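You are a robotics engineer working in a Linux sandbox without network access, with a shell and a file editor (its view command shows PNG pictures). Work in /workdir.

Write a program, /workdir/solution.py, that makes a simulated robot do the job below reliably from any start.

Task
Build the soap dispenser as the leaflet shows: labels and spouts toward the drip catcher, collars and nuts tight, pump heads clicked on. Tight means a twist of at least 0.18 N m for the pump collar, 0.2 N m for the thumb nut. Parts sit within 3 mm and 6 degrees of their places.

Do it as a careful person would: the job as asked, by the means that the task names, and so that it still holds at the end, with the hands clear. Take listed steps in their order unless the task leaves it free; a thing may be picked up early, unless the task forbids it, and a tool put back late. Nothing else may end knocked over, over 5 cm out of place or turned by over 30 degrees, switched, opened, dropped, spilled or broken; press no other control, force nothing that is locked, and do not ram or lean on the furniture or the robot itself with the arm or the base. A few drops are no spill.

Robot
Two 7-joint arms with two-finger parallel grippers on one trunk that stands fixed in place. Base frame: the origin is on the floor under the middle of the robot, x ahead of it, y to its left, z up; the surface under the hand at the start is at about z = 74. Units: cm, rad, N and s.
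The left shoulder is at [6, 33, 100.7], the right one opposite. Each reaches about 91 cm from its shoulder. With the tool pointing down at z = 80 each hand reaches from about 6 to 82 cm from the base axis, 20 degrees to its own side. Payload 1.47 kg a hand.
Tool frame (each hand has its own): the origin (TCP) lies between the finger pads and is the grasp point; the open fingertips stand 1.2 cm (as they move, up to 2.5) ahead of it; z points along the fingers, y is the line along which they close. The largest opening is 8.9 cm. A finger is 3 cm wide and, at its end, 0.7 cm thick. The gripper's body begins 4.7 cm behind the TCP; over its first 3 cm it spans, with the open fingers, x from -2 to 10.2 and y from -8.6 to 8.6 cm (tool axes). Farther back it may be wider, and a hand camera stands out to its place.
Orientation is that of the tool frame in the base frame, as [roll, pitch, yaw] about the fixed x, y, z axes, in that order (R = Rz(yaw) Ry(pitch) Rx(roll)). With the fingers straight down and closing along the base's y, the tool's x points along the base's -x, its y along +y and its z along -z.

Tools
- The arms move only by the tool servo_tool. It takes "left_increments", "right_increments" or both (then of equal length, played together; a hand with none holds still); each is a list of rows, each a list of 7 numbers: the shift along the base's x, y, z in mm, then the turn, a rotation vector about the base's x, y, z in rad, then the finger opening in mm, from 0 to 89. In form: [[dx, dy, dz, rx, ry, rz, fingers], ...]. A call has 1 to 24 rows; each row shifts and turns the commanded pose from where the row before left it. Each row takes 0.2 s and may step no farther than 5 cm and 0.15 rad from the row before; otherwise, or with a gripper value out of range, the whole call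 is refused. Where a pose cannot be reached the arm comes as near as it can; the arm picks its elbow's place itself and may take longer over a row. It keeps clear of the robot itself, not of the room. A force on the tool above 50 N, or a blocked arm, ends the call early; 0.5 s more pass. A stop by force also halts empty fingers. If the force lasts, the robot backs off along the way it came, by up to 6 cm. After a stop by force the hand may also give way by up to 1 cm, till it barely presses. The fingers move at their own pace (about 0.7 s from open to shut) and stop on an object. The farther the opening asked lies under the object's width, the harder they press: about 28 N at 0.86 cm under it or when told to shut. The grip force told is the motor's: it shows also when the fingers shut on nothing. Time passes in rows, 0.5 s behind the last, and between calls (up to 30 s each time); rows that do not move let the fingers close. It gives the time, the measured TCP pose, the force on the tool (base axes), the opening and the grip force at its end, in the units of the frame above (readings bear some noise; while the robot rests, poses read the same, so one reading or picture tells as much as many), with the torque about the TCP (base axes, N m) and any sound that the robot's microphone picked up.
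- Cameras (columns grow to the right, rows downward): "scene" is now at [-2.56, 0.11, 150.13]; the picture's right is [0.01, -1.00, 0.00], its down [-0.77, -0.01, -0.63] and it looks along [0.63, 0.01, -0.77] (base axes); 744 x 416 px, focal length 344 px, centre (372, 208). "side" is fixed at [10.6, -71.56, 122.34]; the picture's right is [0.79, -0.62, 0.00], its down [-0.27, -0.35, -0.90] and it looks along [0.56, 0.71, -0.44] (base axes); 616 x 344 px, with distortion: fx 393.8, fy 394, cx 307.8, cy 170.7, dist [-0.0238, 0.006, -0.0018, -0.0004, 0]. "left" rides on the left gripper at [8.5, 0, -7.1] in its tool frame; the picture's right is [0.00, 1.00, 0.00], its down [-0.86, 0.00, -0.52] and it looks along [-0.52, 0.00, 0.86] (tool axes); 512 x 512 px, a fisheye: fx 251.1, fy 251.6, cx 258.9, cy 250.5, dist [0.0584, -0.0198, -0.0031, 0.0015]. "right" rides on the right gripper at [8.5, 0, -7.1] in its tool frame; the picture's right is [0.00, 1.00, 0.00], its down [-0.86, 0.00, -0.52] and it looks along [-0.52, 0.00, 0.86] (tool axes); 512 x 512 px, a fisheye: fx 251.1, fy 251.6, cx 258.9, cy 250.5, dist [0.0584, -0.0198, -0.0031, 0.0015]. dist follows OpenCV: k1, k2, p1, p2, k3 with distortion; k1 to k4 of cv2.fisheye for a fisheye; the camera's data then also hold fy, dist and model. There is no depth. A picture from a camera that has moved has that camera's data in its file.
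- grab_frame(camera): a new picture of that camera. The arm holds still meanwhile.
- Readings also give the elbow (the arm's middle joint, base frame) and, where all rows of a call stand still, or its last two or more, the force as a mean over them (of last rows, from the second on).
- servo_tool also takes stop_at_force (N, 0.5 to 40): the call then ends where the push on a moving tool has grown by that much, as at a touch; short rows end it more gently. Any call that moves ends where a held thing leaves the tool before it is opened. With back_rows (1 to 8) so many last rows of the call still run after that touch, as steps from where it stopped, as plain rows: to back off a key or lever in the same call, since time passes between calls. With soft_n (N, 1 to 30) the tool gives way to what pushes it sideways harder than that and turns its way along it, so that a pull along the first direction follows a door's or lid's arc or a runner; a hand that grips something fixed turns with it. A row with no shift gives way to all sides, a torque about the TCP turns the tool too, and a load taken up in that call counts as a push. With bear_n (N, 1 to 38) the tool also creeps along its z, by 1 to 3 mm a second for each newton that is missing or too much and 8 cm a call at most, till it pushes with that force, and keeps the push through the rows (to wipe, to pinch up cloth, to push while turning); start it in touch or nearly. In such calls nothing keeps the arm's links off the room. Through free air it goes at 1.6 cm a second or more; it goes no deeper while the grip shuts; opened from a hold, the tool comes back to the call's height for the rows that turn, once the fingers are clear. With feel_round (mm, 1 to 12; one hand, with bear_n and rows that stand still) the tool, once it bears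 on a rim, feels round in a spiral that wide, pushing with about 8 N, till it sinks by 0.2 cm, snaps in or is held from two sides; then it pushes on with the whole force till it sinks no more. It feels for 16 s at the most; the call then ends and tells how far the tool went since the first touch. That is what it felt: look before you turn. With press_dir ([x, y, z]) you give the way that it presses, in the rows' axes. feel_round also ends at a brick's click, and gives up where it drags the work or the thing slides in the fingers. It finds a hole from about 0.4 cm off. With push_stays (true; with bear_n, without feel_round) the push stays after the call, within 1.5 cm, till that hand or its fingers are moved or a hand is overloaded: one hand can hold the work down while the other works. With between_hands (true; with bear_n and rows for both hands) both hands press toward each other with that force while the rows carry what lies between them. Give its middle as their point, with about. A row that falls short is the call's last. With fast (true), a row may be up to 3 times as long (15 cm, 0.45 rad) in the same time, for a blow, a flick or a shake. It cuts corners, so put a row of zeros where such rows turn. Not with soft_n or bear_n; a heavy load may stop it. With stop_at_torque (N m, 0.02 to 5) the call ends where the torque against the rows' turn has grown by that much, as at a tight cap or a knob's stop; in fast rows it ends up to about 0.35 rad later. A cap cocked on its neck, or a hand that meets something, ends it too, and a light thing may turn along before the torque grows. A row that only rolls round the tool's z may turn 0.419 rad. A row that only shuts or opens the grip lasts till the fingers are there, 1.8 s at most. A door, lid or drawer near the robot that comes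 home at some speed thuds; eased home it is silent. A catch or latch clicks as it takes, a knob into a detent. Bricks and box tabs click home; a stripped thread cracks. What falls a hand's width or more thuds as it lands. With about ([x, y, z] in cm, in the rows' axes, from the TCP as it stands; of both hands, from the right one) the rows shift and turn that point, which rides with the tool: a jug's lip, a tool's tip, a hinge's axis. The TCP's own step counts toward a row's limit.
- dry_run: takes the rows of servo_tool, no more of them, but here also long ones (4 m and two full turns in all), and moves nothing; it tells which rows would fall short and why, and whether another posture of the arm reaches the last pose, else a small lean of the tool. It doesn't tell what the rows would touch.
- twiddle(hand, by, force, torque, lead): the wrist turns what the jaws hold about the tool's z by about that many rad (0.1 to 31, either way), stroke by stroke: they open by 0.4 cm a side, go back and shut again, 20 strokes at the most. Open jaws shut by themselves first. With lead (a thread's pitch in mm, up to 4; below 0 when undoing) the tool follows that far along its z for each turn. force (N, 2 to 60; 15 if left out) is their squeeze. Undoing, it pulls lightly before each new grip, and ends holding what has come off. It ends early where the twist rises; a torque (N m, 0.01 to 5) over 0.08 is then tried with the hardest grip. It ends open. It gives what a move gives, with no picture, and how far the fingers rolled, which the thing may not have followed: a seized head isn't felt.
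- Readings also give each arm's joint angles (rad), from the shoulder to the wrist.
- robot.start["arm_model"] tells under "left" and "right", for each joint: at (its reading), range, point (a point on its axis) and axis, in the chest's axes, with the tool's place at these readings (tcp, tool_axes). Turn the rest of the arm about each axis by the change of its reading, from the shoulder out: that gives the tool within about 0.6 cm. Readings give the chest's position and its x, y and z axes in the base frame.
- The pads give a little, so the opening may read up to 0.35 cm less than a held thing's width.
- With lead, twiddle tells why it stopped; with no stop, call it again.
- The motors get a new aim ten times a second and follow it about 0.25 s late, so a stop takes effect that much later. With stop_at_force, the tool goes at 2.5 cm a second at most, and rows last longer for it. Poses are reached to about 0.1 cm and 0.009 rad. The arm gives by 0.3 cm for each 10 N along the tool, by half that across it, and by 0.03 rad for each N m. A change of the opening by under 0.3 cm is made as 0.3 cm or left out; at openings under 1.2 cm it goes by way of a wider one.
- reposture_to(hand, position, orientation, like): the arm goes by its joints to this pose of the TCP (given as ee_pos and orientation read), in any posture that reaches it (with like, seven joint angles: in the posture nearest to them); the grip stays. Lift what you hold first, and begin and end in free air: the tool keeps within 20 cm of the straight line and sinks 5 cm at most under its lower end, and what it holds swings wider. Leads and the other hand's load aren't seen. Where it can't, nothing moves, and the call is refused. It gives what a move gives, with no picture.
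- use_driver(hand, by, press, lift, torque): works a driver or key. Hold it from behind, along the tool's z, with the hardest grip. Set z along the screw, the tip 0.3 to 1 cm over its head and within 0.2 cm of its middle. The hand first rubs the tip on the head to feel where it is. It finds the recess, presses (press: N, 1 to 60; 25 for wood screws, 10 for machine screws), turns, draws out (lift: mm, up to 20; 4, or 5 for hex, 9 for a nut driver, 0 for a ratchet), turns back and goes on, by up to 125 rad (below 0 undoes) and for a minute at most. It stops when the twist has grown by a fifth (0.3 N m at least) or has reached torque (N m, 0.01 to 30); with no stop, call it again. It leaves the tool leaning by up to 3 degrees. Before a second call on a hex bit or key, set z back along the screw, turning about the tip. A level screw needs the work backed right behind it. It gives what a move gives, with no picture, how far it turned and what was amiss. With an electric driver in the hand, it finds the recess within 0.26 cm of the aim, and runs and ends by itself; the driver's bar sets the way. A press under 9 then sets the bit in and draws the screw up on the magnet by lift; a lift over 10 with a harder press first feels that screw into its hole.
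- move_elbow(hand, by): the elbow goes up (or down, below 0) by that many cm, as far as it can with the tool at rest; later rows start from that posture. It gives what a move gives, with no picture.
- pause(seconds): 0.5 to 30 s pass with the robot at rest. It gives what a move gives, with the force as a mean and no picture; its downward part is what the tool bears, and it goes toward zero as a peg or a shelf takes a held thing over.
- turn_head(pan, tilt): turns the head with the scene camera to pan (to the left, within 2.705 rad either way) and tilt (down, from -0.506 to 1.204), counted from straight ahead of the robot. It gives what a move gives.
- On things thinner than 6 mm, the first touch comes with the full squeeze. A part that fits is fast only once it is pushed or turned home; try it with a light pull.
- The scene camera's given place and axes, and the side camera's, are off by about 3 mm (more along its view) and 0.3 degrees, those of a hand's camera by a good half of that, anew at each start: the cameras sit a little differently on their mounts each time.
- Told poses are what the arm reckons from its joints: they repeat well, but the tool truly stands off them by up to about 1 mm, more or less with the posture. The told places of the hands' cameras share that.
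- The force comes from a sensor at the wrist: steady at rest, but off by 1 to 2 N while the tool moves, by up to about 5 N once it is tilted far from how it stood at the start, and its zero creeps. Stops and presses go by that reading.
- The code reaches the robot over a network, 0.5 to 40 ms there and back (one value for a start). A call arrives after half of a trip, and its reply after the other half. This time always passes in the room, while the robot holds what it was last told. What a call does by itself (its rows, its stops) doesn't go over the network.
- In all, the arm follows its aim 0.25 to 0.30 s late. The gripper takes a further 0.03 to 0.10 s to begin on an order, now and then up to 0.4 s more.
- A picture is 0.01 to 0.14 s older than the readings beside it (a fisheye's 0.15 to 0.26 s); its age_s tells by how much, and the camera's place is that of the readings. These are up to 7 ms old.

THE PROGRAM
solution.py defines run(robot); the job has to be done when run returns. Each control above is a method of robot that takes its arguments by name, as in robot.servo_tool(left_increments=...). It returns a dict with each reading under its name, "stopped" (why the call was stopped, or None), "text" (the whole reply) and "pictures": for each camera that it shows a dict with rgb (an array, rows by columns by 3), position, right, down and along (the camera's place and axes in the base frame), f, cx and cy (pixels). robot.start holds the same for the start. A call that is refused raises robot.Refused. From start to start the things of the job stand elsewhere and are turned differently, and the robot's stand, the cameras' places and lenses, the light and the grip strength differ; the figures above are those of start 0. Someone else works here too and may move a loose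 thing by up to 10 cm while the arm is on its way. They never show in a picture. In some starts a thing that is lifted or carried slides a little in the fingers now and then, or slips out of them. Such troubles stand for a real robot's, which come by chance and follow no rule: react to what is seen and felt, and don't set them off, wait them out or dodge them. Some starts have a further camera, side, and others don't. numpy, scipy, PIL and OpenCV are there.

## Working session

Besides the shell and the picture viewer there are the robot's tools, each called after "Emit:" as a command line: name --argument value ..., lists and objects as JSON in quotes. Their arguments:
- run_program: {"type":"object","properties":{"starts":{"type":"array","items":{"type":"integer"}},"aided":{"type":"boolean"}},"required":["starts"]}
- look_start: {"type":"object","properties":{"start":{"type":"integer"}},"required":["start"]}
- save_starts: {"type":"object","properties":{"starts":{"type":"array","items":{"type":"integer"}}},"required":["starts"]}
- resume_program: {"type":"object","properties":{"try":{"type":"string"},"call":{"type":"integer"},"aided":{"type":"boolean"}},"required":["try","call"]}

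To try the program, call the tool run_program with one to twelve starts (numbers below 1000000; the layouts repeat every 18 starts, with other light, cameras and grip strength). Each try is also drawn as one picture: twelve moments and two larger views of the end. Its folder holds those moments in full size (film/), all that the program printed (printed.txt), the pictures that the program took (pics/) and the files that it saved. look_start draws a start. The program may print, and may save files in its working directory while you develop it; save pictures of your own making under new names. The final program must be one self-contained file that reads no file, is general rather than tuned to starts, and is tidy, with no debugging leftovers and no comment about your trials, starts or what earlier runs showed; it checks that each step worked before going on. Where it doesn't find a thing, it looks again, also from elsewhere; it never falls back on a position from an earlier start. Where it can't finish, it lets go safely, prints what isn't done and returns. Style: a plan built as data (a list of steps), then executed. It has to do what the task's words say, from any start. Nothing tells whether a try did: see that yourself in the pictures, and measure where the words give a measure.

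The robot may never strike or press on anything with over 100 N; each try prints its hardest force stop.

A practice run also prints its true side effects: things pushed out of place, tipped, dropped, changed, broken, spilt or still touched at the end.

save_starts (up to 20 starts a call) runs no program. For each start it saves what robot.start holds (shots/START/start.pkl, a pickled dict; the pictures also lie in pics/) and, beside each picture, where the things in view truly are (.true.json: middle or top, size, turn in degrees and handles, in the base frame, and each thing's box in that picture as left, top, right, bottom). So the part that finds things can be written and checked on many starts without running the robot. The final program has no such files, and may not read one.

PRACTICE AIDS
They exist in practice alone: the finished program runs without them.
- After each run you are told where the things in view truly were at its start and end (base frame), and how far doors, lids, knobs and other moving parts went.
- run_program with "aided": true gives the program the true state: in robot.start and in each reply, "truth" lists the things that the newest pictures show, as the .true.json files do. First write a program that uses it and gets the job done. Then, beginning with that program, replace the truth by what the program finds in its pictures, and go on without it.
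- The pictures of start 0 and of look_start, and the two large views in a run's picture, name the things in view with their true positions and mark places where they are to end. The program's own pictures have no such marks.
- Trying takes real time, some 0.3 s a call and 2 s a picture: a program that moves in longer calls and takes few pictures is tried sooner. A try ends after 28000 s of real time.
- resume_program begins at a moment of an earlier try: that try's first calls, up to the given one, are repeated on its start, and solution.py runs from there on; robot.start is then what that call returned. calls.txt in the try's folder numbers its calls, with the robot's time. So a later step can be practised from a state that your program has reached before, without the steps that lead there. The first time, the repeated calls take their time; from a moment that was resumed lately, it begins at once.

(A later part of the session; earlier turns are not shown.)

```bash
cd /workdir && ls && wc -l src/*.py debug.py dev.py && cat build.sh && cat src/a_geom.py src/b_shape.py src/c_view.py
```

```text
build.sh
cal.pkl
cal3.pkl
camtool.py
collect.py
debug.py
dev.py
dimfit.py
edgefit.py
exp.py
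leaf.pkl
lib0.py
m2.py
m_base.py
mkcal.py
mont.py
pics
pr.sh
runs
shots
solution.py
src
start0
t1.py
t2.py
t3.py
t4.py
t5.py
t6.py
t7.py
t8.py
t_base.py
tab.py
v
   73 src/a_geom.py
  116 src/b_shape.py
  176 src/c_view.py
  138 src/d_parts.py
  113 src/e_find.py
  127 src/f_hand.py
  121 src/g_world.py
  132 src/h_plan.py
  116 src/i_arm.py
  417 src/j_job.py
   48 src/k_main.py
   73 debug.py
   35 dev.py
 1685 total
#!/bin/bash
cd /workdir; cat src/[a-k]_*.py > solution.py; [ "$1" = d ] && cat debug.py >> solution.py; [ -n "$2" ] && cat $2 >> solution.py; python -c "import ast;ast.parse(open('solution.py').read())" && wc -l solution.py
import copy
import math
from dataclasses import dataclass, replace
from functools import cache, cached_property

import cv2
import numpy as np
from scipy.spatial.transform import Rotation

rad = math.radians
UP = np.array([0.0, 0.0, 1.0])
TABLE = 74.0
BENCH = (22.0, 102.0, -72.0, 72.0)


# ---------------------------------------------------------------- frames

def turn(vector):
    return Rotation.from_rotvec(vector).as_matrix()


def turn_between(new, old):
    return Rotation.from_matrix(new[:3, :3] @ old[:3, :3].T).as_rotvec()


def frame(position, rotation):
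    out = np.eye(4)
    out[:3, :3], out[:3, 3] = rotation, position
    return out


def upright(x, y, z, yaw=0.0):
    return frame((x, y, z), turn(UP * yaw))


def apply(pose, points):
    return np.asarray(points, float) @ pose[:3, :3].T + pose[:3, 3]


def inverse(pose):
    return np.linalg.inv(pose)


def moved(pose, twist):
    """The pose shifted by twist[:3] and turned about its own origin by twist[3:]."""
    return frame(pose[:3, 3] + twist[:3], turn(twist[3:]) @ pose[:3, :3])


def shifted(poses, shift):
    out = np.array(poses)
    out[..., :3, 3] += shift
    return out


def yaw_of(pose):
    return math.atan2(pose[1, 0], pose[0, 0])


def heading(angle):
    return np.array([math.cos(angle), math.sin(angle), 0.0])


def bearing(vector):
    return math.atan2(vector[1], vector[0])


def wrap(angle, period=2 * math.pi):
    return (angle + period / 2) % period - period / 2


def apart(a, b):
    """The level distance between two poses."""
    return math.hypot(*(a[:2, 3] - b[:2, 3]))


# ---------------------------------------------------------------- shapes

def box_points(low, high, spacing):
    """Points all over the faces of a box."""
    axes = [np.linspace(a, b, math.ceil((b - a) / spacing) + 1) for a, b in zip(low, high)]
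    points = np.stack(np.meshgrid(*axes), -1).reshape(-1, 3)
    return points[((points == low) | (points == high)).any(1)]


@dataclass(frozen=True)
class Prism:
    """An upright prism on a rectangle with rounded corners; a cylinder if they take it all."""
    half_x: float
    half_y: float
    corner: float
    foot: float
    top: float
    x: float = 0.0
    y: float = 0.0

    def gap(self, points):
        """Level distance from the wall, below 0 inside."""
        q = np.abs(points[..., :2] - (self.x, self.y)) - (self.half_x, self.half_y) + self.corner
        return np.linalg.norm(np.maximum(q, 0), axis=-1) + np.minimum(q.max(-1), 0) - self.corner

    def holds(self, points, slack):
        z = points[..., 2]
        return (self.gap(points) < slack) & (z > self.foot - slack) & (z < self.top + slack)

    def distance(self, points, margin):
        """How near the nearest point comes to the prism, widened by the margin."""
        level = self.gap(points) - margin
        height = np.maximum(self.foot - points[:, 2], points[:, 2] - self.top)
        return (np.hypot(np.maximum(level, 0), np.maximum(height, 0))
                + np.minimum(np.maximum(level, height), 0)).min()

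    def skin(self):
        points = box_points((-self.half_x, -self.half_y, self.foot), (self.half_x, self.half_y, self.top), 1.4)
        if self.corner == self.half_x:
            points[:, :2] /= np.maximum(np.hypot(*points[:, :2].T) / self.corner, 1)[:, None]
        return points + (self.x, self.y, 0)

    def rim(self, z, inside=0):
        """Edge samples (point, direction, sign) round the wall; inside: +1 lighter, -1 darker."""
        if self.corner == self.half_x == self.half_y:
            angles = np.linspace(0, 2 * math.pi, int(10 + 12 * self.corner), endpoint=False)
            rows = [(*(self.corner * heading(a)), *heading(a + math.pi / 2)) for a in angles]
        else:
            rows = []
            for side in range(4):
                out, half = (self.half_x, self.half_y)[::-1 if side % 2 else 1]
                half -= self.corner + min(0.3, half / 2)
                normal, along = heading(side * math.pi / 2), heading((side + 1) * math.pi / 2)
                rows += [(*(out * normal + s * along), *along)
                         for s in np.linspace(-half, half, int(2 + 3.5 * math.sqrt(half)))]
        return np.column_stack([rows, np.full(len(rows), inside)]) + (self.x, self.y, z, 0, 0, 0, 0)

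    def flanks(self, eye):
        """Edge samples on the two upright outlines that are seen from the eye."""
        if self.gap(eye) < 0.1:
            return np.zeros((0, 7))
        angles = np.linspace(0.01, 2 * math.pi, 72)
        normals = np.column_stack([np.cos(angles), np.sin(angles)])
        core = np.array([self.half_x, self.half_y]) - self.corner
        wall = np.sign(normals) * core + normals * self.corner + (self.x, self.y)
        sight = np.arctan2(*(wall - eye[:2]).T[::-1]) - bearing((self.x, self.y) - eye[:2])
        height = self.top - self.foot
        levels = self.foot + height * np.linspace(0.15, 0.85, int(1 + 2.5 * math.sqrt(height)))
        return np.array([(*wall[pick(wrap(sight))], z, 0, 0, 1, 0)
                         for pick in (np.argmin, np.argmax) for z in levels])


def cylinder(radius, foot, top, x=0.0, y=0.0):
    return Prism(radius, radius, radius, foot, top, x, y)


def block(half_x, half_y, foot, top, x=0.0, y=0.0):
    return Prism(half_x, half_y, 0.0, foot, top, x, y)


def hidden(points, eye, solids):
    """Which points lie behind one of the solids."""
    ways = (eye - points)[..., None, :]
    steps = np.r_[np.geomspace(0.15, 2, 10), np.arange(2.6, 22, 0.7)][:, None]
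    line = points[..., None, :] + ways * np.minimum(steps / np.linalg.norm(ways, axis=-1, keepdims=True), 1)
    out = np.zeros(points.shape[:-1], bool)
    for solid in solids:
        out |= solid.holds(line, -0.03).any(-1)
    return out


@dataclass(frozen=True, eq=False)
class Shape:
    """Solids with their edges, in a frame at the middle of the thing's foot."""
    solids: tuple
    rims: tuple
    outlined: tuple = ()
    opaque: bool = True

    @cached_property
    def skin(self):
        return np.vstack([solid.skin() for solid in self.solids])

    @cached_property
    def radius(self):
        return np.hypot(*self.skin[:, :2].T).max()

    @cached_property
    def height(self):
        return self.skin[:, 2].max()

    def edges(self, eye):
        rows = np.vstack([*self.rims, *(self.solids[i].flanks(eye) for i in self.outlined)])
        return rows[~hidden(rows[:, :3], eye, self.solids)] if self.opaque else rows


# ---------------------------------------------------------------- pictures

def fingertip(opening):
    """How far the fingertips stand ahead of the TCP."""
    return math.sqrt(5.5 ** 2 - (opening / 2 - 0.9) ** 2) - 3.0


def finger_boxes(opening):
    """Boxes (low and high corner, tool frame) round the pad, the finger and the link on the +y side."""
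    y, z = opening / 2, fingertip(opening)
    return [((-1.45, y, z - 3.6), (1.45, y + 0.7, z)),
            ((-1.0, y, z - 4.6), (1.0, y + 1.35, z - 1.5)),
            ((-1.2, y + 0.4, z - 6.0), (1.2, y + 2.2, z - 3.8)),
            ((-1.2, y + 1.0, z - 7.5), (1.2, y + 3.8, z - 5.1))]


def grid(area, cell, z):
    """Points at height z that cover the area (least x, most x, least y, most y)."""
    xs, ys = np.meshgrid(np.arange(*area[:2], cell), np.arange(*area[2:], cell), indexing="ij")
    return np.dstack([xs, ys, np.full_like(xs, z)])


def corners(low, high):
    return np.array([(x, y, z) for x in (low[0], high[0]) for y in (low[1], high[1])
                     for z in (low[2], high[2])])


class View:
    """A picture and its camera; for a hand's camera also the tool pose and the finger opening."""

    def __init__(self, picture, tool=None, opening=None):
        self.rgb = np.asarray(picture["rgb"], np.float32)
        u, _, vt = np.linalg.svd(np.array([picture["right"], picture["down"], picture["along"]]).T)
        self.told = self.pose = frame(picture["position"], u @ vt)
        self.focal = np.array([picture["f"], picture.get("fy", picture["f"])])
        self.centre = np.array([picture["cx"], picture["cy"]]) - 0.5
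        self.fisheye = picture["dist"] if picture.get("model") == "fisheye" else None
        self.tool, self.screens = tool, ()
        self.clear = self.room_mask(opening)
        self.colours = self.relative_colours()

    @property
    def eye(self):
        return self.pose[:3, 3]

    def remount(self, correction):
        self.pose = self.told @ correction
        return self

    def past(self, screens):
        """The same view, blind wherever one of these (pose, solids) stands in the way."""
        twin = copy.copy(self)
        twin.screens = screens
        return twin

    def project(self, points):
        q = (points - self.eye) @ self.pose[:3, :3]
        if self.fisheye is None:
            return q[..., :2] / np.maximum(q[..., 2:], 1e-3) * self.focal + self.centre
        off = np.hypot(q[..., 0], q[..., 1]) + 1e-9
        angle = np.minimum(np.arctan2(off, q[..., 2]), 1.5)
        bent = angle * np.polyval([*self.fisheye[::-1], 1], angle ** 2)
        return q[..., :2] * (bent / off)[..., None] * self.focal + self.centre

    def room_mask(self, opening):
        """1 where the picture shows the room, 0 on the hand itself and outside the lens's circle."""
        mask = np.ones(self.rgb.shape[:2], np.uint8)
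        if self.tool is not None:
            rows, cols = np.indices(mask.shape)
            mask[np.hypot(cols - self.centre[0], rows - self.centre[1]) > 1.1 * self.focal[0]] = 0
            body = self.project(apply(self.tool, [(3.6, 0, -5.0)]))[0]
            mask[int(body[1]):] = 0
            for box in finger_boxes(opening):
                for side in (1, -1):
                    outline = self.project(apply(self.tool, corners(*box) * (1, side, 1)))
                    cv2.fillConvexPoly(mask, cv2.convexHull(outline.round().astype(np.int32)), 0)
        return cv2.erode(mask, np.ones((5, 5), np.uint8), borderValue=0).astype(np.float32)

    def relative_colours(self):
        """Brightness, redness and blueness of each pixel, as logs against the table's wood."""
        logs = np.log(self.rgb + 4)
        image = np.dstack([logs.mean(2), logs[..., 0] - logs[..., 1], logs[..., 2] - logs[..., 1]])
        bench = grid(BENCH, 1.5, TABLE)
        found = self.sample(image, self.project(bench))[self.sees(bench)]
        wood = np.median(found, 0)
        for _ in range(3):
            off = np.linalg.norm(found[:, 1:] - wood[1:], axis=1)
            wood = np.median(found[off <= max(0.12, np.percentile(off, 20))], 0)
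        return image - wood

    def sees(self, points):
        seen = self.sample(self.clear, self.project(points)) > 0.99
        for pose, solids in self.screens:
            back = inverse(pose)
            seen &= ~hidden(apply(back, points), apply(back, self.eye), solids)
        return seen

    def worth(self, points):
        """How much the view tells of level faces at these points: about 1 from 30 cm above."""
        sight = self.eye - points
        return (self.sample(self.clear, self.project(points))
                * 900 * np.maximum(sight[..., 2], 0) / np.linalg.norm(sight, axis=-1) ** 3)

    @staticmethod
    def sample(image, pixels, mode=cv2.INTER_LINEAR):
        pixels = np.asarray(pixels, np.float32)
        out = cv2.remap(image, pixels.reshape(len(pixels), -1, 2), None, mode)
        return out.reshape(pixels.shape[:-1] + image.shape[2:])

    def find_edges(self, shape, pose, reach):
        """Look for the shape's edges within reach pixels of where the pose puts them.

        Gives the points, their normals in the picture, how far off each edge lies and its strength.
        """
        rows = shape.edges(apply(inverse(pose), self.eye))
        points = apply(pose, rows[:, :3])
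        pixels = self.project(points)
        along = self.project(apply(pose, rows[:, :3] + 0.01 * rows[:, 3:6])) - pixels
        along /= np.linalg.norm(along, axis=1, keepdims=True) + 1e-12
        normals = np.column_stack([along[:, 1], -along[:, 0]])
        steps = np.arange(-reach - 1, reach + 1.01, 0.25)
        line = pixels[:, None] + steps[:, None] * normals[:, None]
        left, middle, right = (self.sample(self.rgb, line + k * along[:, None], cv2.INTER_CUBIC)
                               for k in (-1, 0, 1))
        profile = (left + middle + right) / 3
        level = profile.mean((1, 2), keepdims=True) + 50
        slope = (profile[:, 4:] - profile[:, :-4]) / level
        askew = np.sqrt((((right - left) / (2 * level))[:, 3:-3] ** 2).mean(2))
        sign = rows[:, 6:]
        size = np.where(sign == 0, np.sqrt((slope ** 2).mean(2)), np.maximum(sign * slope.mean(2), 0))
        before, here, after = size[:, :-2], size[:, 1:-1], size[:, 2:]
        steps = steps[3:-3]
        merit = here * (here >= before) * (here >= after) * np.exp(-0.5 * (steps / reach) ** 2)
        best = np.arange(len(rows)), merit.argmax(1)
        bend = before[best] - 2 * here[best] + after[best] - 1e-9
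        offsets = steps[best[1]] + 0.25 * np.clip(0.5 * (before[best] - after[best]) / bend, -1, 1)
        strength = (np.clip((here[best] - 0.012) / 0.05, 0, 1) * (merit[best] > 0)
                    / (1 + (2 * askew[best] / (here[best] + 0.02)) ** 4))
        seen = self.sees(points)
        return points[seen], normals[seen], offsets[seen], strength[seen]

    def drift(self, points, normals, twists, origin):
        """Pixels that each edge moves along its normal for a unit of each twist about the origin."""
        shifts = twists[:, None, :3] + np.cross(twists[:, None, 3:], points - origin)
        return ((self.project(points + 1e-4 * shifts) - self.project(points)) * normals).sum(2).T / 1e-4


def robust_step(slopes, offsets, strength, reach, state, spread):
    """The change of state that best explains the edge offsets, with a prior of this spread."""
    step = np.zeros(len(state))
    for width in np.geomspace(reach, max(0.4, reach / 5), 8):
        weight = 0.4 * strength / (1 + ((offsets - slopes @ step) / width) ** 2) ** 2
        step = np.linalg.solve((slopes.T * weight) @ slopes + np.diag(spread ** -2.0),
                               (slopes.T * weight) @ offsets - state / spread ** 2)
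    return step


def fit(shape, pose, views, twists, spread, reaches=(6, 4, 2.5, 2)):
    """Move the pose by the given twists till the shape's edges lie on those in the views."""
    state, spread = np.zeros(len(twists)), np.array(spread, float)
    for reach in reaches:
        now = moved(pose, state @ twists)
        found = [view.find_edges(shape, now, reach) for view in views]
        slopes = np.vstack([view.drift(*f[:2], twists, now[:3, 3]) for view, f in zip(views, found)])
        offsets, strength = (np.concatenate([f[i] for f in found]) for i in (2, 3))
        state += robust_step(slopes, offsets, strength, reach, state, spread)
    return moved(pose, state @ twists)


def support(shape, pose, view):
    """The share of the shape's edges that the view bears out, and the share that it could show."""
    _, _, offsets, strength = view.find_edges(shape, pose, 2)
    count = len(shape.edges(apply(inverse(pose), view.eye)))
    return (strength * np.exp(-0.5 * (offsets / 0.9) ** 2)).sum() / max(len(offsets), 1), len(offsets) / count
```

```bash
cd /workdir && cat src/d_parts.py src/e_find.py
```

```text
# ---------------------------------------------------------------- the things of the job (cm)

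TRAY_FLOOR = 0.4
RACK_FLOOR = 0.6
PITCH = 7.0
POST_Y = 12.5
WELL_X = -6.1
POCKET_FLOOR = 1.2


@dataclass(frozen=True)
class Tint:
    """Ranges of brightness, redness and blueness, as logs against the table's wood."""
    light: tuple
    red: tuple = (-0.21, -0.12)
    blue: tuple = (0.2, 0.38)

    def likeness(self, colours):
        low, high = np.array([self.light, self.red, self.blue]).T
        excess = np.maximum(np.maximum(low - colours, colours - high), 0) / (0.2, 0.05, 0.07)
        return np.exp(-(excess ** 2).sum(-1))


BROWN = Tint((-1.3, -0.55), (0.25, 0.45), (-0.45, -0.05))
CREAM = Tint((0.0, 0.5), (-0.14, -0.09), (0.1, 0.19))
GREEN = Tint((-1.1, -0.1), (-0.7, -0.35), (-0.1, 0.15))
GOLD = Tint((-1.1, 0.7), (-0.2, 0.12), (-0.9, -0.2))
PALE = Tint((-0.05, 0.9))
GREY = Tint((-0.8, 0.9))
DARK = Tint((-1.8, -0.15), blue=(0.2, 0.45))


@dataclass(frozen=True, eq=False)
class Kind:
    """What a thing looks like. Face and beside are points on its top and just off it."""
    shape: Shape
    tint: Tint
    face: np.ndarray
    beside: np.ndarray
    period: float
    cell: float = 0.3

    @property
    def twists(self):
        return np.eye(6)[[0, 1, 5] if self.period else [0, 1]]


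def spots(z, *prisms):
    return np.vstack([prism.rim(z)[:, :3] for prism in prisms])


def base_kind():
    pockets = [block(2.77, 2.77, 0, 3.2, 0, k * PITCH) for k in (-1, 0, 1)]
    plate = block(6.25, 14.5, 0, POCKET_FLOOR, -2.75)
    well, wall = block(2.1, 10.1, 0, 1.8, WELL_X), block(2.5, 10.55, 0, 1.8, WELL_X)
    posts = [cylinder(radius, 0, top, 0, y) for y in (-POST_Y, POST_Y)
             for radius, top in ((0.7, 10.55), (0.3, 12.65))]
    shape = Shape((block(3.2, 10.2, 0, 3.2), plate, wall, *posts),
                  (*(pocket.rim(3.2, -1) for pocket in pockets), well.rim(1.8, -1), wall.rim(1.8, 1),
                   plate.rim(POCKET_FLOOR, -1)))
    face = spots(POCKET_FLOOR, block(1, 9, 0, 0, WELL_X), *(block(5, 0.8, 0, 0, -2.75, y) for y in (-13, 13)))
    return Kind(shape, DARK, face, spots(POCKET_FLOOR, block(8, 16, 0, 0, -2.75)), 2 * math.pi)


def leaflet_kind():
    """An A3 sheet that leans back by 30 degrees on its stand."""
    sheet, slope = block(14.9, 21.0, 0, 0, 14.9).rim(0, 1), turn((0, -rad(60), 0))
    rim = np.column_stack([sheet[:, :3] @ slope.T + 0.55 * UP, sheet[:, 3:6] @ slope.T, sheet[:, 6]])
    stairs = [block((20 - front) / 2, 21.3, 0, (front + 2) * math.sqrt(3), (20 + front) / 2)
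              for front in np.arange(-0.5, 14, 1.5)]
    beside = block(0.4, 20, 0, 0, -1.2), block(1, 0.5, 0, 0, 1, -23), block(1, 0.5, 0, 0, 1, 23)
    return Kind(Shape(tuple(stairs), (rim,), opaque=False), PALE,
                spots(0.55, block(0.4, 20, 0, 0, 1.2)), spots(0.55, *beside), 2 * math.pi)


def tray_kind():
    walls = [block(0.15, 13, 0, 1.4, x) for x in (-9.85, 9.85)]
    walls += [block(10, 0.15, 0, 1.4, 0, y) for y in (-12.85, 12.85)]
    shape = Shape((block(10, 13, 0, TRAY_FLOOR), *walls), (Prism(9.72, 12.72, 1, 0, 0).rim(1.4, -1),))
    return Kind(shape, GREY, spots(1, block(9, 12, 0, 0)), spots(1, block(11, 14, 0, 0)), math.pi)


def rack_kind():
    """The tubes' rack is never searched for: it stands where they do."""
    shape = Shape((block(1.6, 8.0, 0, 5.3), block(3.1, 8.3, 0, 0.6)), ())
    return Kind(shape, BROWN, np.zeros((0, 3)), np.zeros((0, 3)), math.pi)


def bottle_kind(tint):
    body, neck = Prism(2.67, 2.67, 0.45, 0, 9.0), cylinder(1.25, 9.0, 11.0)
    rims = body.rim(9.0), body.rim(0.45), neck.rim(11.0), cylinder(0.63, 0, 0).rim(11.0, -1)
    return Kind(Shape((body, neck), rims, (0, 1)), tint,
                spots(9.1, block(2.1, 2.1, 0, 0)), spots(9.1, block(3.5, 3.5, 0, 0)), math.pi / 2)


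def tube_kind():
    stem, body, flange = cylinder(0.4, 11.3, 13.5), cylinder(0.7, 9.8, 11.3), cylinder(1.22, 9.5, 9.8)
    shape = Shape((stem, body, flange, cylinder(0.58, 6.7, 9.5), cylinder(0.28, 0, 6.7)),
                  (stem.rim(13.5), body.rim(11.3), flange.rim(9.8)), (0, 1, 3))
    return Kind(shape, PALE, spots(9.8, cylinder(0.9, 0, 0)), spots(9.8, cylinder(1.8, 0, 0)), 0, 0.15)


def ring_kind(tint, radius, foot, top, hole):
    ring = cylinder(radius, foot, top)
    shape = Shape((ring, cylinder(hole + 0.3, 0, top)),
                  (ring.rim(top), ring.rim(foot), cylinder(hole, 0, 0).rim(top)), (0,))
    return Kind(shape, tint, spots(top, cylinder((radius + hole) / 2, 0, 0)),
                spots(top, cylinder(radius + 0.6, 0, 0)), 0, 0.15)


def head_kind():
    cap, spout = cylinder(1.18, 0, 2.1), block(2.0, 0.35, 1.55, 2.0, -3.2)
    shape = Shape((cap, spout), (cap.rim(2.1), cap.rim(0), spout.rim(2.0), spout.rim(1.55)), (0,))
    return Kind(shape, DARK, spots(2.0, cylinder(0.7, 0, 0), block(1.7, 0.1, 0, 0, -3.2)),
                spots(2.0, block(3.9, 1.8, 0, 0, -2)), 2 * math.pi, 0.15)


def bar_kind():
    plate = block(2.5, 14.0, 0, 0.9)
    holes = [cylinder(1.76, 0, 0, 0, k * PITCH) for k in (-1, 0, 1)]
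    holes += [cylinder(0.34, 0, 0, 0, y) for y in (-POST_Y, POST_Y)]
    shape = Shape((plate,), (plate.rim(0.9), plate.rim(0), *(hole.rim(0.9) for hole in holes)))
    return Kind(shape, GREY, spots(0.9, *(block(1.6, 0.8, 0, 0, 0, y) for y in (-10.5, -3.5, 3.5, 10.5))),
                spots(0.9, block(3.4, 14.9, 0, 0)), math.pi)


def catcher_kind():
    dish = block(2.0, 10.0, 0, 1.6)
    shape = Shape((dish,), (dish.rim(1.6, 1), dish.rim(0), block(1.74, 9.75, 0, 0).rim(1.6, -1)))
    return Kind(shape, PALE, spots(1.6, block(0.8, 8.8, 0, 0)), spots(1.6, block(3.0, 11.0, 0, 0)), math.pi)


BASE, LEAFLET, TRAY, RACK = base_kind(), leaflet_kind(), tray_kind(), rack_kind()
SHAMPOO, CONDITIONER, BODY_WASH = BOTTLES = tuple(map(bottle_kind, (BROWN, CREAM, GREEN)))
CATCHER, TUBE, BAR, HEAD = catcher_kind(), tube_kind(), bar_kind(), head_kind()
COLLAR, NUT = ring_kind(GREY, 1.59, 0, 1.7, 0.75), ring_kind(GOLD, 1.32, 0.45, 1.4, 0.33)


# ---------------------------------------------------------------- finding things

def around(pose, half):
    x, y = pose[:2, 3]
    return x - half, x + half, y - half, y + half


def chart(kind, views, points):
    """The views laid over the points: edge direction (as a doubled angle) and likeness of colour."""
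    total, weights = np.zeros(points.shape[:2] + (3,)), np.full(points.shape[:2], 0.003)
    for view in views:
        weight = view.worth(points)
        if weight.max() > 0:
            image = cv2.GaussianBlur(view.sample(view.colours, view.project(points)), (0, 0), 0.6)
            along_x, along_y = np.gradient(image * (1, 2, 2), axis=(0, 1))
            power = (along_x ** 2 + along_y ** 2).sum(2) + 0.05 ** 2
            total += weight[..., None] * np.dstack([(along_y ** 2 - along_x ** 2).sum(2) / power,
                                                    -2 * (along_x * along_y).sum(2) / power,
                                                    kind.tint.likeness(image)])
            weights += weight
    return cv2.GaussianBlur((total / weights[..., None]).astype(np.float32), (0, 0), 0.7)


def stencil(kind, yaw):
    """The kernel that answers to a thing of this kind, so turned, in a chart."""
    rims = np.vstack(kind.shape.rims)
    rims = rims[np.abs(rims[:, 2] - kind.face[0, 2]) < 0.7]
    half = int(np.abs(np.hypot(*np.vstack([rims[:, :2], kind.beside[:, :2]]).T)).max() / kind.cell) + 2
    kernel = np.zeros((2 * half + 1, 2 * half + 1, 3), np.float32)
    doubled = 2 * (np.arctan2(rims[:, 4], rims[:, 3]) + yaw)
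    for points, layer, weight in ((rims, 0, np.cos(doubled)), (rims, 1, np.sin(doubled)),
                                  (kind.face, 2, 0.8), (kind.beside, 2, -0.4)):
        cells = (points[:, :3] @ turn(UP * yaw).T / kind.cell).round().astype(int) + half
        np.add.at(kernel, (cells[:, 0], cells[:, 1], layer), weight / len(points))
    return kernel


def suspects(kind, views, area, z, count, yaws=None):
    """The likeliest poses in the area of a thing of this kind with its foot at z."""
    if yaws is None:
        yaws = np.arange(0, kind.period, 1.8 * kind.cell / kind.shape.radius) if kind.period else [0.0]
    rim = int(kind.shape.radius / kind.cell) + 8
    points = grid(np.add(area, np.array([-1, 1, -1, 1]) * rim * kind.cell), kind.cell, z + kind.face[0, 2])
    layers = cv2.split(chart(kind, views, points))
    points = points[rim:-rim, rim:-rim]
    best, turned = np.full(points.shape[:2], -1.0), np.zeros(points.shape[:2])
    for yaw in yaws:
        answer = sum(cv2.filter2D(layer, -1, kernel) for layer, kernel
                     in zip(layers, cv2.split(stencil(kind, yaw))))[rim:-rim, rim:-rim]
        turned[answer > best] = yaw
        best = np.maximum(best, answer)
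    poses = []
    while len(poses) < count and best.max() > 0.1:
        peak = np.unravel_index(best.argmax(), best.shape)
        poses.append(upright(*points[peak][:2], z, turned[peak]))
        best[np.linalg.norm(points - points[peak], axis=2) < 2] = -1
    return poses


def merit(kind, pose, view):
    """How well the view bears out a thing of this kind at the pose (0 to 1), and the share seen."""
    edges, share = support(kind.shape, pose, view)
    face = apply(pose, kind.face)
    colours = view.sample(view.colours, view.project(face))[view.sees(face)]
    colour = kind.tint.likeness(colours).mean() if len(colours) else 1.0
    return edges * (0.35 + 0.65 * min(1.0, colour / 0.7)) * min(1.0, share / 0.25), share


def examine(kind, pose, view):
    """Fit a standing thing in one view; gives the merit, the share seen and the pose."""
    pose = fit(kind.shape, pose, [view], kind.twists, (0.7, 0.7, 0.1)[:len(kind.twists)])
    return *merit(kind, pose, view), pose


def label_votes(kind, pose, view):
    """For each side of a bottle, a quarter turn apart from -x on: above 0 if it shows the label."""
    votes = np.zeros(4)
    for side in range(4):
        facing = pose @ upright(0, 0, 0, side * math.pi / 2)
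        label, below = (apply(facing, [(-2.7, y, z) for y in np.linspace(-1.3, 1.3, 5) for z in heights])
                        for heights in ((4.2, 5.0, 6.0, 6.8), (1.4, 2.0, 2.5)))
        sight = apply(inverse(facing), view.eye) - (-2.7, 0, 5)
        square = -sight[0] / np.linalg.norm(sight)
        pixels = square * view.focal[0] / np.linalg.norm(sight)
        if square > 0.22 and pixels > 1.3 and view.sees(label).mean() > 0.7 and view.sees(below).mean() > 0.7:
            inner, outer = (np.median(view.sample(view.colours, view.project(p))[view.sees(p), 0])
                            for p in (label, below))
            contrast = (inner - outer) * (-1 if kind is CONDITIONER else 1)
            votes[side] = np.clip((contrast - 0.4) / 0.25, -1, 1) * min(1.0, pixels / 2.5, square / 0.4)
    return votes


def calibrate(pose, views):
    """Fit the base and both hand cameras' mounts together; views are (hand, view) pairs."""
    twists, shape = BASE.twists, BASE.shape
    spread = np.r_[3, 3, 0.1, np.tile([0.15] * 3 + [0.003] * 3, 2), np.full(3 * len(views), 0.03)]
    state = np.zeros(len(spread))
    mounts = {"left": slice(3, 9), "right": slice(9, 15)}
    for reach in (6, 4, 3, 2, 2):
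        now, rows = moved(pose, state[:3] @ twists), []
        for i, (hand, view) in enumerate(views):
            own = slice(15 + 3 * i, 18 + 3 * i)
            view.remount(moved(np.eye(4), state[mounts[hand]] + np.r_[state[own], 0, 0, 0]))
            points, normals, offsets, strength = view.find_edges(shape, now, reach)
            slopes = np.zeros((len(points), len(state)))
            slopes[:, :3] = view.drift(points, normals, twists, now[:3, 3])
            slopes[:, mounts[hand]] = -view.drift(points, normals, np.kron(np.eye(2), view.pose[:3, :3].T), view.eye)
            slopes[:, own] = slopes[:, mounts[hand]][:, :3]
            rows.append((slopes, offsets, strength))
        state += robust_step(*map(np.concatenate, zip(*rows)), reach, state, spread)
    return moved(pose, state[:3] @ twists), {hand: moved(np.eye(4), state[at]) for hand, at in mounts.items()}
```

```bash
cd /workdir && cat src/f_hand.py src/g_world.py src/h_plan.py
```

```text
# ---------------------------------------------------------------- the hands

HANDS = ("left", "right")
SIDE = {"left": 1, "right": -1}
SHOULDER = {hand: np.array([6.0, 33.0 * SIDE[hand], 100.7]) for hand in HANDS}
FINGERS_DOWN = np.diag([1.0, -1.0, -1.0])
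WIDE_OPEN = 8.9
LEAST_REACH = 0.7


def tool_pose(state):
    """From x, y, z, the heading of the camera's side, and the fingers' lean that way and to its left."""
    x, y, z, yaw, ahead, aside = state
    return frame((x, y, z), turn(UP * yaw) @ turn((aside, -ahead, 0)) @ FINGERS_DOWN)


def tool_state(pose, near):
    """The inverse of tool_pose, with the heading wound up to lie nearest to the given one."""
    lean = math.acos(np.clip(-pose[2, 2], -1, 1)) * heading(bearing(pose[:3, 2]))
    yaw = near + wrap(yaw_of(turn(np.cross(UP, lean)) @ pose[:3, :3]) - near)
    return np.array([*pose[:3, 3], yaw, lean @ heading(yaw), lean @ heading(yaw + math.pi / 2)])


def outward(hand, point):
    return bearing(np.subtract(point[:2], SHOULDER[hand][:2]))


def easy_heading(hand, point):
    """The heading that leaves the wrist the most room to roll either way."""
    return outward(hand, point) - SIDE[hand] * rad(20)


def spare_reach(hand, poses):
    axis = poses[..., :3, 2]
    flange = poses[..., :3, 3] - 24.68 * axis - SHOULDER[hand]
    along = (flange * axis).sum(-1)
    return 64.89 - np.hypot(along, np.linalg.norm(flange - along[..., None] * axis, axis=-1) - 7.6)


def strain(hand, poses):
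    """What these poses cost the arm in stretch, roll and a straight wrist; infinite if out of reach."""
    x, y, z = np.moveaxis(poses[..., :3, 3] - SHOULDER[hand], -1, 0)
    way, out = np.arctan2(y, x), np.hypot(x, y)
    roll = wrap(np.arctan2(poses[..., 0, 1], -poses[..., 1, 1]) - way + SIDE[hand] * rad(20))
    lean = np.arcsin(np.clip((poses[..., 0, 2] * x + poses[..., 1, 2] * y) / out, -1, 1))
    aside = np.abs(poses[..., 1, 2] * x - poses[..., 0, 2] * y) / out
    wrist = out + 1j * z + (24.68j - 7.6) * np.exp(1j * lean)
    span = np.abs(wrist)
    bend = np.angle(wrist) - np.arccos(np.clip((344 + span ** 2) / (70.2 * span), -1, 1)) + rad(77) - lean
    spare = spare_reach(hand, poses)
    cost = ((roll / 2.2) ** 4 + 0.1 * roll ** 2 + 0.3 * np.maximum(2.2 - spare, 0) ** 2
            + 0.8 * np.minimum(np.arctan2(aside + 0.05, bend), 1.4) ** 2 + 3 * aside ** 2)
    return np.where((spare > LEAST_REACH) & (np.abs(roll) < rad(135)) & (span > 17), cost, np.inf)


def drawn_in(hand, pose):
    """The pose, brought toward the shoulder as far as the arm needs."""
    while spare_reach(hand, pose) < LEAST_REACH:
        pose = shifted(pose, -0.2 * heading(outward(hand, pose[:3, 3])))
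    return pose


def leaned_out(hand, pose):
    """The pose, leaned about its TCP as far as the arm needs to reach it."""
    swing = np.cross(heading(outward(hand, pose[:3, 3])), UP)
    for angle in np.radians(np.arange(0, 30, 0.5)):
        leaned = moved(pose, np.r_[0, 0, 0, angle * swing])
        if spare_reach(hand, leaned) >= LEAST_REACH:
            break
    return drawn_in(hand, leaned)


@cache
def hand_skin(opening):
    """Points all over the fingers, the gripper, its camera and the wrist, in the tool frame."""
    fingers = np.vstack([box_points(*box, 0.8 if i == 0 else 1.2) for i, box in enumerate(finger_boxes(opening))])
    rest = [((-2, -4.5, -7.7), (2, 4.5, -4.7), 1.4), ((-3.8, -5.2, -17), (3.8, 5.2, -7.7), 1.7),
            ((6.3, -2.1, -9.5), (10.3, 2.1, -4.7), 1.4), ((3, -2, -14), (10, 2, -8), 2.0),
            ((-5.5, -5.5, -30), (5.5, 5.5, -17), 3.0)]
    return np.vstack([fingers, fingers * (1, -1, 1), *(box_points(*box) for box in rest)])


HOVER = 7.0


@dataclass(frozen=True)
class Handling:
    """How a part is held and set in its place."""
    width: float               # between the pads
    opening: float             # on the way in and out
    tips: float                # height of the fingertips over the part's foot
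    entry: float               # the straight way down to its seat
    slack: float               # how far over its seat it may come to rest
    standoff: float            # how far the hand stands back to see the seat
    turns: tuple = (0,)        # turns of the part that are as good as none (degrees)
    headings: tuple = (0, 180)
    leans: tuple = (0, 5, 10, 15, 20, 25, 30)
    points: tuple = ((0, 0),)

    def grasp(self, point, yaw, lean):
        back = 1.05 * min(1.0, lean / rad(30))
        tool = tool_pose((*point, self.tips + (1.5 - back) * math.sin(lean), yaw, lean, 0))
        return shifted(tool, -tool[:3, :3] @ (-back, 0, fingertip(self.width)))

    @cached_property
    def grasps(self):
        """Tool poses in the part's frame, and how little each is liked."""
        options = [(point, rad(yaw), rad(lean))
                   for point in self.points for yaw in self.headings for lean in self.leans]
        return (np.array([self.grasp(*option) for option in options]),
                np.array([2 * lean ** 2 + (point[1] / 10) ** 2 for point, _, lean in options]))


ALL_ROUND = tuple(range(0, 360, 15))
HANDLING = {
    CATCHER: Handling(0.3, 2.5, 0.8, 3.0, 0.3, 4.0, (0, 180), (90, 270), (0, 8, 16), ((-1.87, 0), (1.87, 0))),
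    **dict.fromkeys(BOTTLES, Handling(2.46, 4.4, 9.5, 3.6, 0.5, 7.0, (0,), tuple(range(0, 360, 10)),
                                      (0, 8, 16, 24, 32, 40, 46, 52))),
    TUBE: Handling(1.38, 3.2, 10.05, 11.0, 0.4, 3.0, ALL_ROUND, ALL_ROUND, (15, 22, 28, 35)),
    COLLAR: Handling(3.19, 4.5, 0.3, 5.8, 0.55, 4.0, ALL_ROUND, ALL_ROUND),
    BAR: Handling(4.99, 6.3, 0.15, 7.0, 0.5, 3.0, (0, 180), (90, 270), (0, 8, 16, 25),
                  tuple((0, y) for y in (-10, -7, -3.5, 0, 3.5, 7, 10))),
    NUT: Handling(2.48, 4.0, 0.25, 2.4, 0.5, 3.5, ALL_ROUND, ALL_ROUND, (0, 5, 10, 15, 20, 25, 30, 35)),
    HEAD: Handling(2.39, 4.0, 0.5, 2.6, 0.9, 3.5, (0,), (-20, -10, 0, 10, 20)),
}


# ---------------------------------------------------------------- what stands where

SEEN = 0.55


@dataclass(eq=False)
class Thing:
    name: str
    kind: Kind
    pose: np.ndarray
    loose: bool = True         # still waiting to be built in
    sure: bool = True          # its place is borne out by the last picture that should show it
    faced: bool = False        # a bottle whose label is known to lie on its -x side

    @property
    def radius(self):
        return self.kind.shape.radius


def gaps(points, things):
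    """How near the points come to the table and to each solid of the things, up to 3 cm."""
    out = [min(3.0, points[:, 2].min() - TABLE)]
    for thing in things:
        shape, (x, y, z) = thing.kind.shape, thing.pose[:3, 3]
        near = points[points[:, 2] < z + shape.height + 3]
        near = near[np.hypot(near[:, 0] - x, near[:, 1] - y) < shape.radius + 3]
        if len(near):
            near = (near - (x, y, z)) @ thing.pose[:3, :3]
            out += [min(3.0, solid.distance(near, 0.2)) for solid in shape.solids]
        else:
            out += [3.0] * len(shape.solids)
    return np.array(out)


class World:
    def __init__(self):
        self.things = []

    def others(self, thing):
        return [other for other in self.things if other is not thing]

    def of(self, kind):
        return [thing for thing in self.things if thing.kind is kind]

    def screened(self, view, kind, pose, thing=None):
        """The view of a thing at this pose, blind where the other things stand before it."""
        line = np.linspace(pose[:2, 3], view.eye[:2], 12)
        return view.past([(other.pose, other.kind.shape.solids) for other in self.others(thing)
                          if other.sure and other.kind not in (LEAFLET, TRAY) and np.linalg.norm(
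                              line - other.pose[:2, 3], axis=1).min() < other.radius + kind.shape.radius])

    def taken(self, kind, pose, thing=None):
        """Whether a thing at this pose would stand inside another one."""
        core = apply(pose, np.vstack([kind.shape.skin * (0.7, 0.7, 0.6) + 0.3 * kind.shape.height * UP]))
        others = [other for other in self.others(thing) if other.sure and (kind, other.kind) != (TUBE, RACK)]
        return gaps(core, others)[1:].min(initial=1) < -0.3

    def floor(self, point):
        """The height of what a thing stands on at this point."""
        for tray in self.of(TRAY):
            if tray.kind.shape.solids[0].gap(apply(inverse(tray.pose), point)) < 0:
                return TABLE + TRAY_FLOOR
        return TABLE

    def search(self, kind, views, area, count, thing=None, yaws=None):
        """Free places in the area that show a thing of this kind, the best first."""
        small = kind in (COLLAR, NUT, HEAD)
        z = TABLE + (RACK_FLOOR if kind is TUBE else TRAY_FLOOR if small else 0)
        found = []
        for pose in suspects(kind, views, area, z, count, yaws):
            if small:
                pose[2, 3] = self.floor(pose[:3, 3])
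            worth = [view.worth(apply(pose, kind.face)).mean() for view in views]
            tries = [examine(kind, pose, self.screened(views[i], kind, pose, thing))
                     for i in np.argsort(worth)[::-1][:3] if worth[i] > 0.3 * max(worth)]
            marks = [mark * min(1.0, share / 0.5) for mark, share, _ in tries]
            if tries and not self.taken(kind, tries[np.argmax(marks)][2], thing):
                found.append(((max(marks) + np.mean(marks)) / 2, tries[np.argmax(marks)][2]))
        return [pose for mark, pose in sorted(found, key=lambda f: -f[0]) if mark > SEEN]

    def discover(self, name, kind, count, views, area=BENCH, yaws=None):
        """Add things of this kind till there are so many; tells whether there are."""
        if len(self.of(kind)) < count:
            for pose in self.search(kind, views, area, count + 5, yaws=yaws):
                if len(self.of(kind)) < count and not self.taken(kind, pose):
                    self.things.append(Thing(name, kind, pose, loose=kind in HANDLING))
        return len(self.of(kind)) == count

    def pin(self, thing, view):
        """Refit the thing near where it is thought to be; tells whether the view shows it there."""
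        mark, _, pose = examine(thing.kind, thing.pose, self.screened(view, thing.kind, thing.pose, thing))
        if mark > SEEN:
            thing.pose, thing.sure = pose, True
        return mark > SEEN

    def refind(self, thing, views, area):
        found = self.search(thing.kind, views, area, 6, thing)
        if found:
            thing.pose, thing.faced = found[0], False
        thing.sure = bool(found)
        return thing.sure

    def watch(self, view, besides):
        """Notice loose things that the view should show well and that have been moved."""
        for thing in self.others(besides):
            if thing.loose and view.worth(apply(thing.pose, thing.kind.face)).min() > 0.5:
                mark, share, _ = examine(thing.kind, thing.pose, self.screened(view, thing.kind, thing.pose, thing))
                if share > 0.7 and mark < 0.35:
                    self.refind(thing, [view], around(thing.pose, 12))

    def read_label(self, thing, views):
        """Turn a bottle's frame to its label, if the views tell on which side that is."""
        votes = sum(label_votes(thing.kind, thing.pose, self.screened(view, thing.kind, thing.pose, thing))
                    for view in views)
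        second, first = np.sort(np.clip(votes, -1.5, 3))[-2:]
        if (first > 0.9 and second < 0.2) or (first > -0.2 and second < -0.7):
            thing.pose = thing.pose @ upright(0, 0, 0, votes.argmax() * math.pi / 2)
            thing.faced = True
        return thing.faced


# ---------------------------------------------------------------- planning

@dataclass(frozen=True, eq=False)
class Leg:
    """One pick and place: the hand, its pose in the part's frame, and where the part goes."""
    cost: float
    hand: str
    grasp: np.ndarray
    goal: np.ndarray
    last: bool


def crowding(tool, rise, opening, things):
    """How tight it is for the hand at this pose and on the way up from it; infinite if it would touch."""
    skin = apply(tool, hand_skin(opening))
    room = gaps(np.vstack([skin + z * UP for z in np.linspace(0, rise, 4)]), things)
    return np.inf if room.min() < 0.05 else (np.maximum(1.2 - room[1:], 0) ** 2).sum()


class Planner:
    """Chooses how to move one thing among the others."""

    def __init__(self, thing, others):
        self.thing, self.others, self.handling = thing, others, HANDLING[thing.kind]
        self.grasps, self.dislike = self.handling.grasps
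        self.pick = self.strains(thing.pose[None], HOVER) + self.dislike
        self.pick_room = cache(lambda grasp: self.room(thing.pose, grasp, HOVER))

    def strains(self, poses, rise):
        """By hand, pose and grasp."""
        tools = poses[:, None] @ self.grasps
        return np.array([np.maximum(strain(hand, tools), strain(hand, shifted(tools, rise * UP)))
                         for hand in HANDS])

    def room(self, pose, grasp, rise):
        return crowding(pose @ self.grasps[grasp], rise, self.handling.opening, self.others)

    def cheapest(self, costs, poses, rise, last):
        best, tried = None, 0
        for index in np.argsort(costs, axis=None):
            hand, pose, grasp = np.unravel_index(index, costs.shape)
            cost = costs[hand, pose, grasp]
            if cost >= (best.cost if best else np.inf) or tried > (60 if best else 600):
                break
            cost += self.pick_room(grasp)
            if cost < (best.cost if best else np.inf):
                cost, tried = cost + self.room(poses[pose], grasp, rise), tried + 1
                if cost < (best.cost if best else np.inf):
                    best = Leg(cost, HANDS[hand], self.grasps[grasp], poses[pose], last)
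        return best

    def direct(self, goals):
        swing = np.array([0.05 * wrap(yaw_of(goal) - yaw_of(self.thing.pose)) ** 2 for goal in goals])
        rise = self.handling.entry
        return self.cheapest(self.pick + self.strains(goals, rise) + swing[:, None], goals, rise, True)

    def free_spots(self):
        """Poses on the open table where the thing could be set down, and what each costs."""
        kind, poses, costs = self.thing.kind, [], []
        outline = kind.shape.skin[kind.shape.skin[:, 2] == 0][::2]
        for x, y, _ in grid((35, 62, -42, 55), 5, 0).reshape(-1, 3):
            for yaw in np.arange(0, math.pi if kind.period == math.pi else 2 * math.pi, math.pi / 6):
                pose = upright(x, y, TABLE, yaw)
                points = apply(pose, outline)
                room = np.array([min(solid.gap(apply(inverse(other.pose), points)).min()
                                     for solid in other.kind.shape.solids[:2])
                                 - (4 if other.kind.shape.height > 4 else 0)
                                 for other in self.others if apart(other.pose, pose) < 12 + other.radius + self.thing.radius]
                                + [points[:, 0].min() - 24])
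                if room.min() > 1.5:
                    poses.append(pose)
                    costs.append((np.maximum(5 - room, 0) ** 2).sum() / 10 + 0.02 * apart(pose, self.thing.pose))
        return np.array(poses).reshape(-1, 4, 4), np.array(costs)

    def aside(self, goals=None):
        """A leg to a free spot; with goals, to one from which a second leg reaches them."""
        poses, costs = self.free_spots()
        if self.thing.kind is TUBE or not len(poses):
            return None
        rest = self.strains(poses, HOVER)
        if goals is not None:
            put = self.strains(goals, self.handling.entry) + self.dislike
            onward = np.full(put.shape, np.inf)
            for index in np.argsort(put, axis=None)[:min(200, np.isfinite(put).sum())]:
                at = np.unravel_index(index, put.shape)
                onward[at] = put[at] + self.room(goals[at[1]], at[2], self.handling.entry)
            costs = costs + (rest + onward.min(1, keepdims=True)).min((0, 2))
        return self.cheapest(self.pick + rest + costs[:, None] + 2, poses, HOVER, False)

    def toward(self, goal):
        """The next leg that brings the thing toward its goal, or None."""
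        goals = np.array([goal @ upright(0, 0, 0, rad(angle)) for angle in self.handling.turns])
        legs = [self.direct(goals)]
        if not legs[0] or legs[0].cost > 6:
            legs.append(self.aside(goals))
        return min(filter(None, legs), key=lambda leg: leg.cost, default=None)


def way_between(hand, start, end):
    """Tool poses about 1.5 cm apart from one tool state to another, all within reach."""
    count = math.ceil(max(np.linalg.norm(end[:3] - start[:3]) / 1.5, np.linalg.norm(end[3:] - start[3:]) / 0.1, 1))
    return [drawn_in(hand, tool_pose(state)) for state in np.linspace(start, end, count + 1)[1:]]


def route(hand, start, end, skin, things):
    """The lowest way up, across and down between two tool states that keeps the skin clear.

    Gives the states at its corners. Near its ends it may pass as close to things as the ends do.
    """
    ends = [(pose, gaps(apply(pose, skin), things)) for pose in map(tool_pose, (start, end))]

    def shortfall(pose):
        need = np.minimum(1.6, np.minimum(*(room + 0.2 * apart(pose, at) for at, room in ends))) - 0.25
        return (need - gaps(apply(pose, skin), things)).max()

    options = []
    for height in np.arange(max(start[2], end[2]), max(start[2], end[2], 109) + 0.1, 2.0):
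        for back in (0, 10):
            tops = [np.r_[state[0] - back, state[1], height, state[3:]] for state in (start, end)]
            states = [start, *tops, end]
            worst = 0.0
            for pose in (p for a, b in zip(states, states[1:]) for p in way_between(hand, a, b)):
                worst = max(worst, shortfall(pose))
                if worst > 0.9:
                    break
            if worst == 0:
                return states[1:]
            options.append((worst, -height, back, states[1:]))
    worst, *_, states = min(options, key=lambda option: option[:3])
    return states if worst <= 0.9 else None
```

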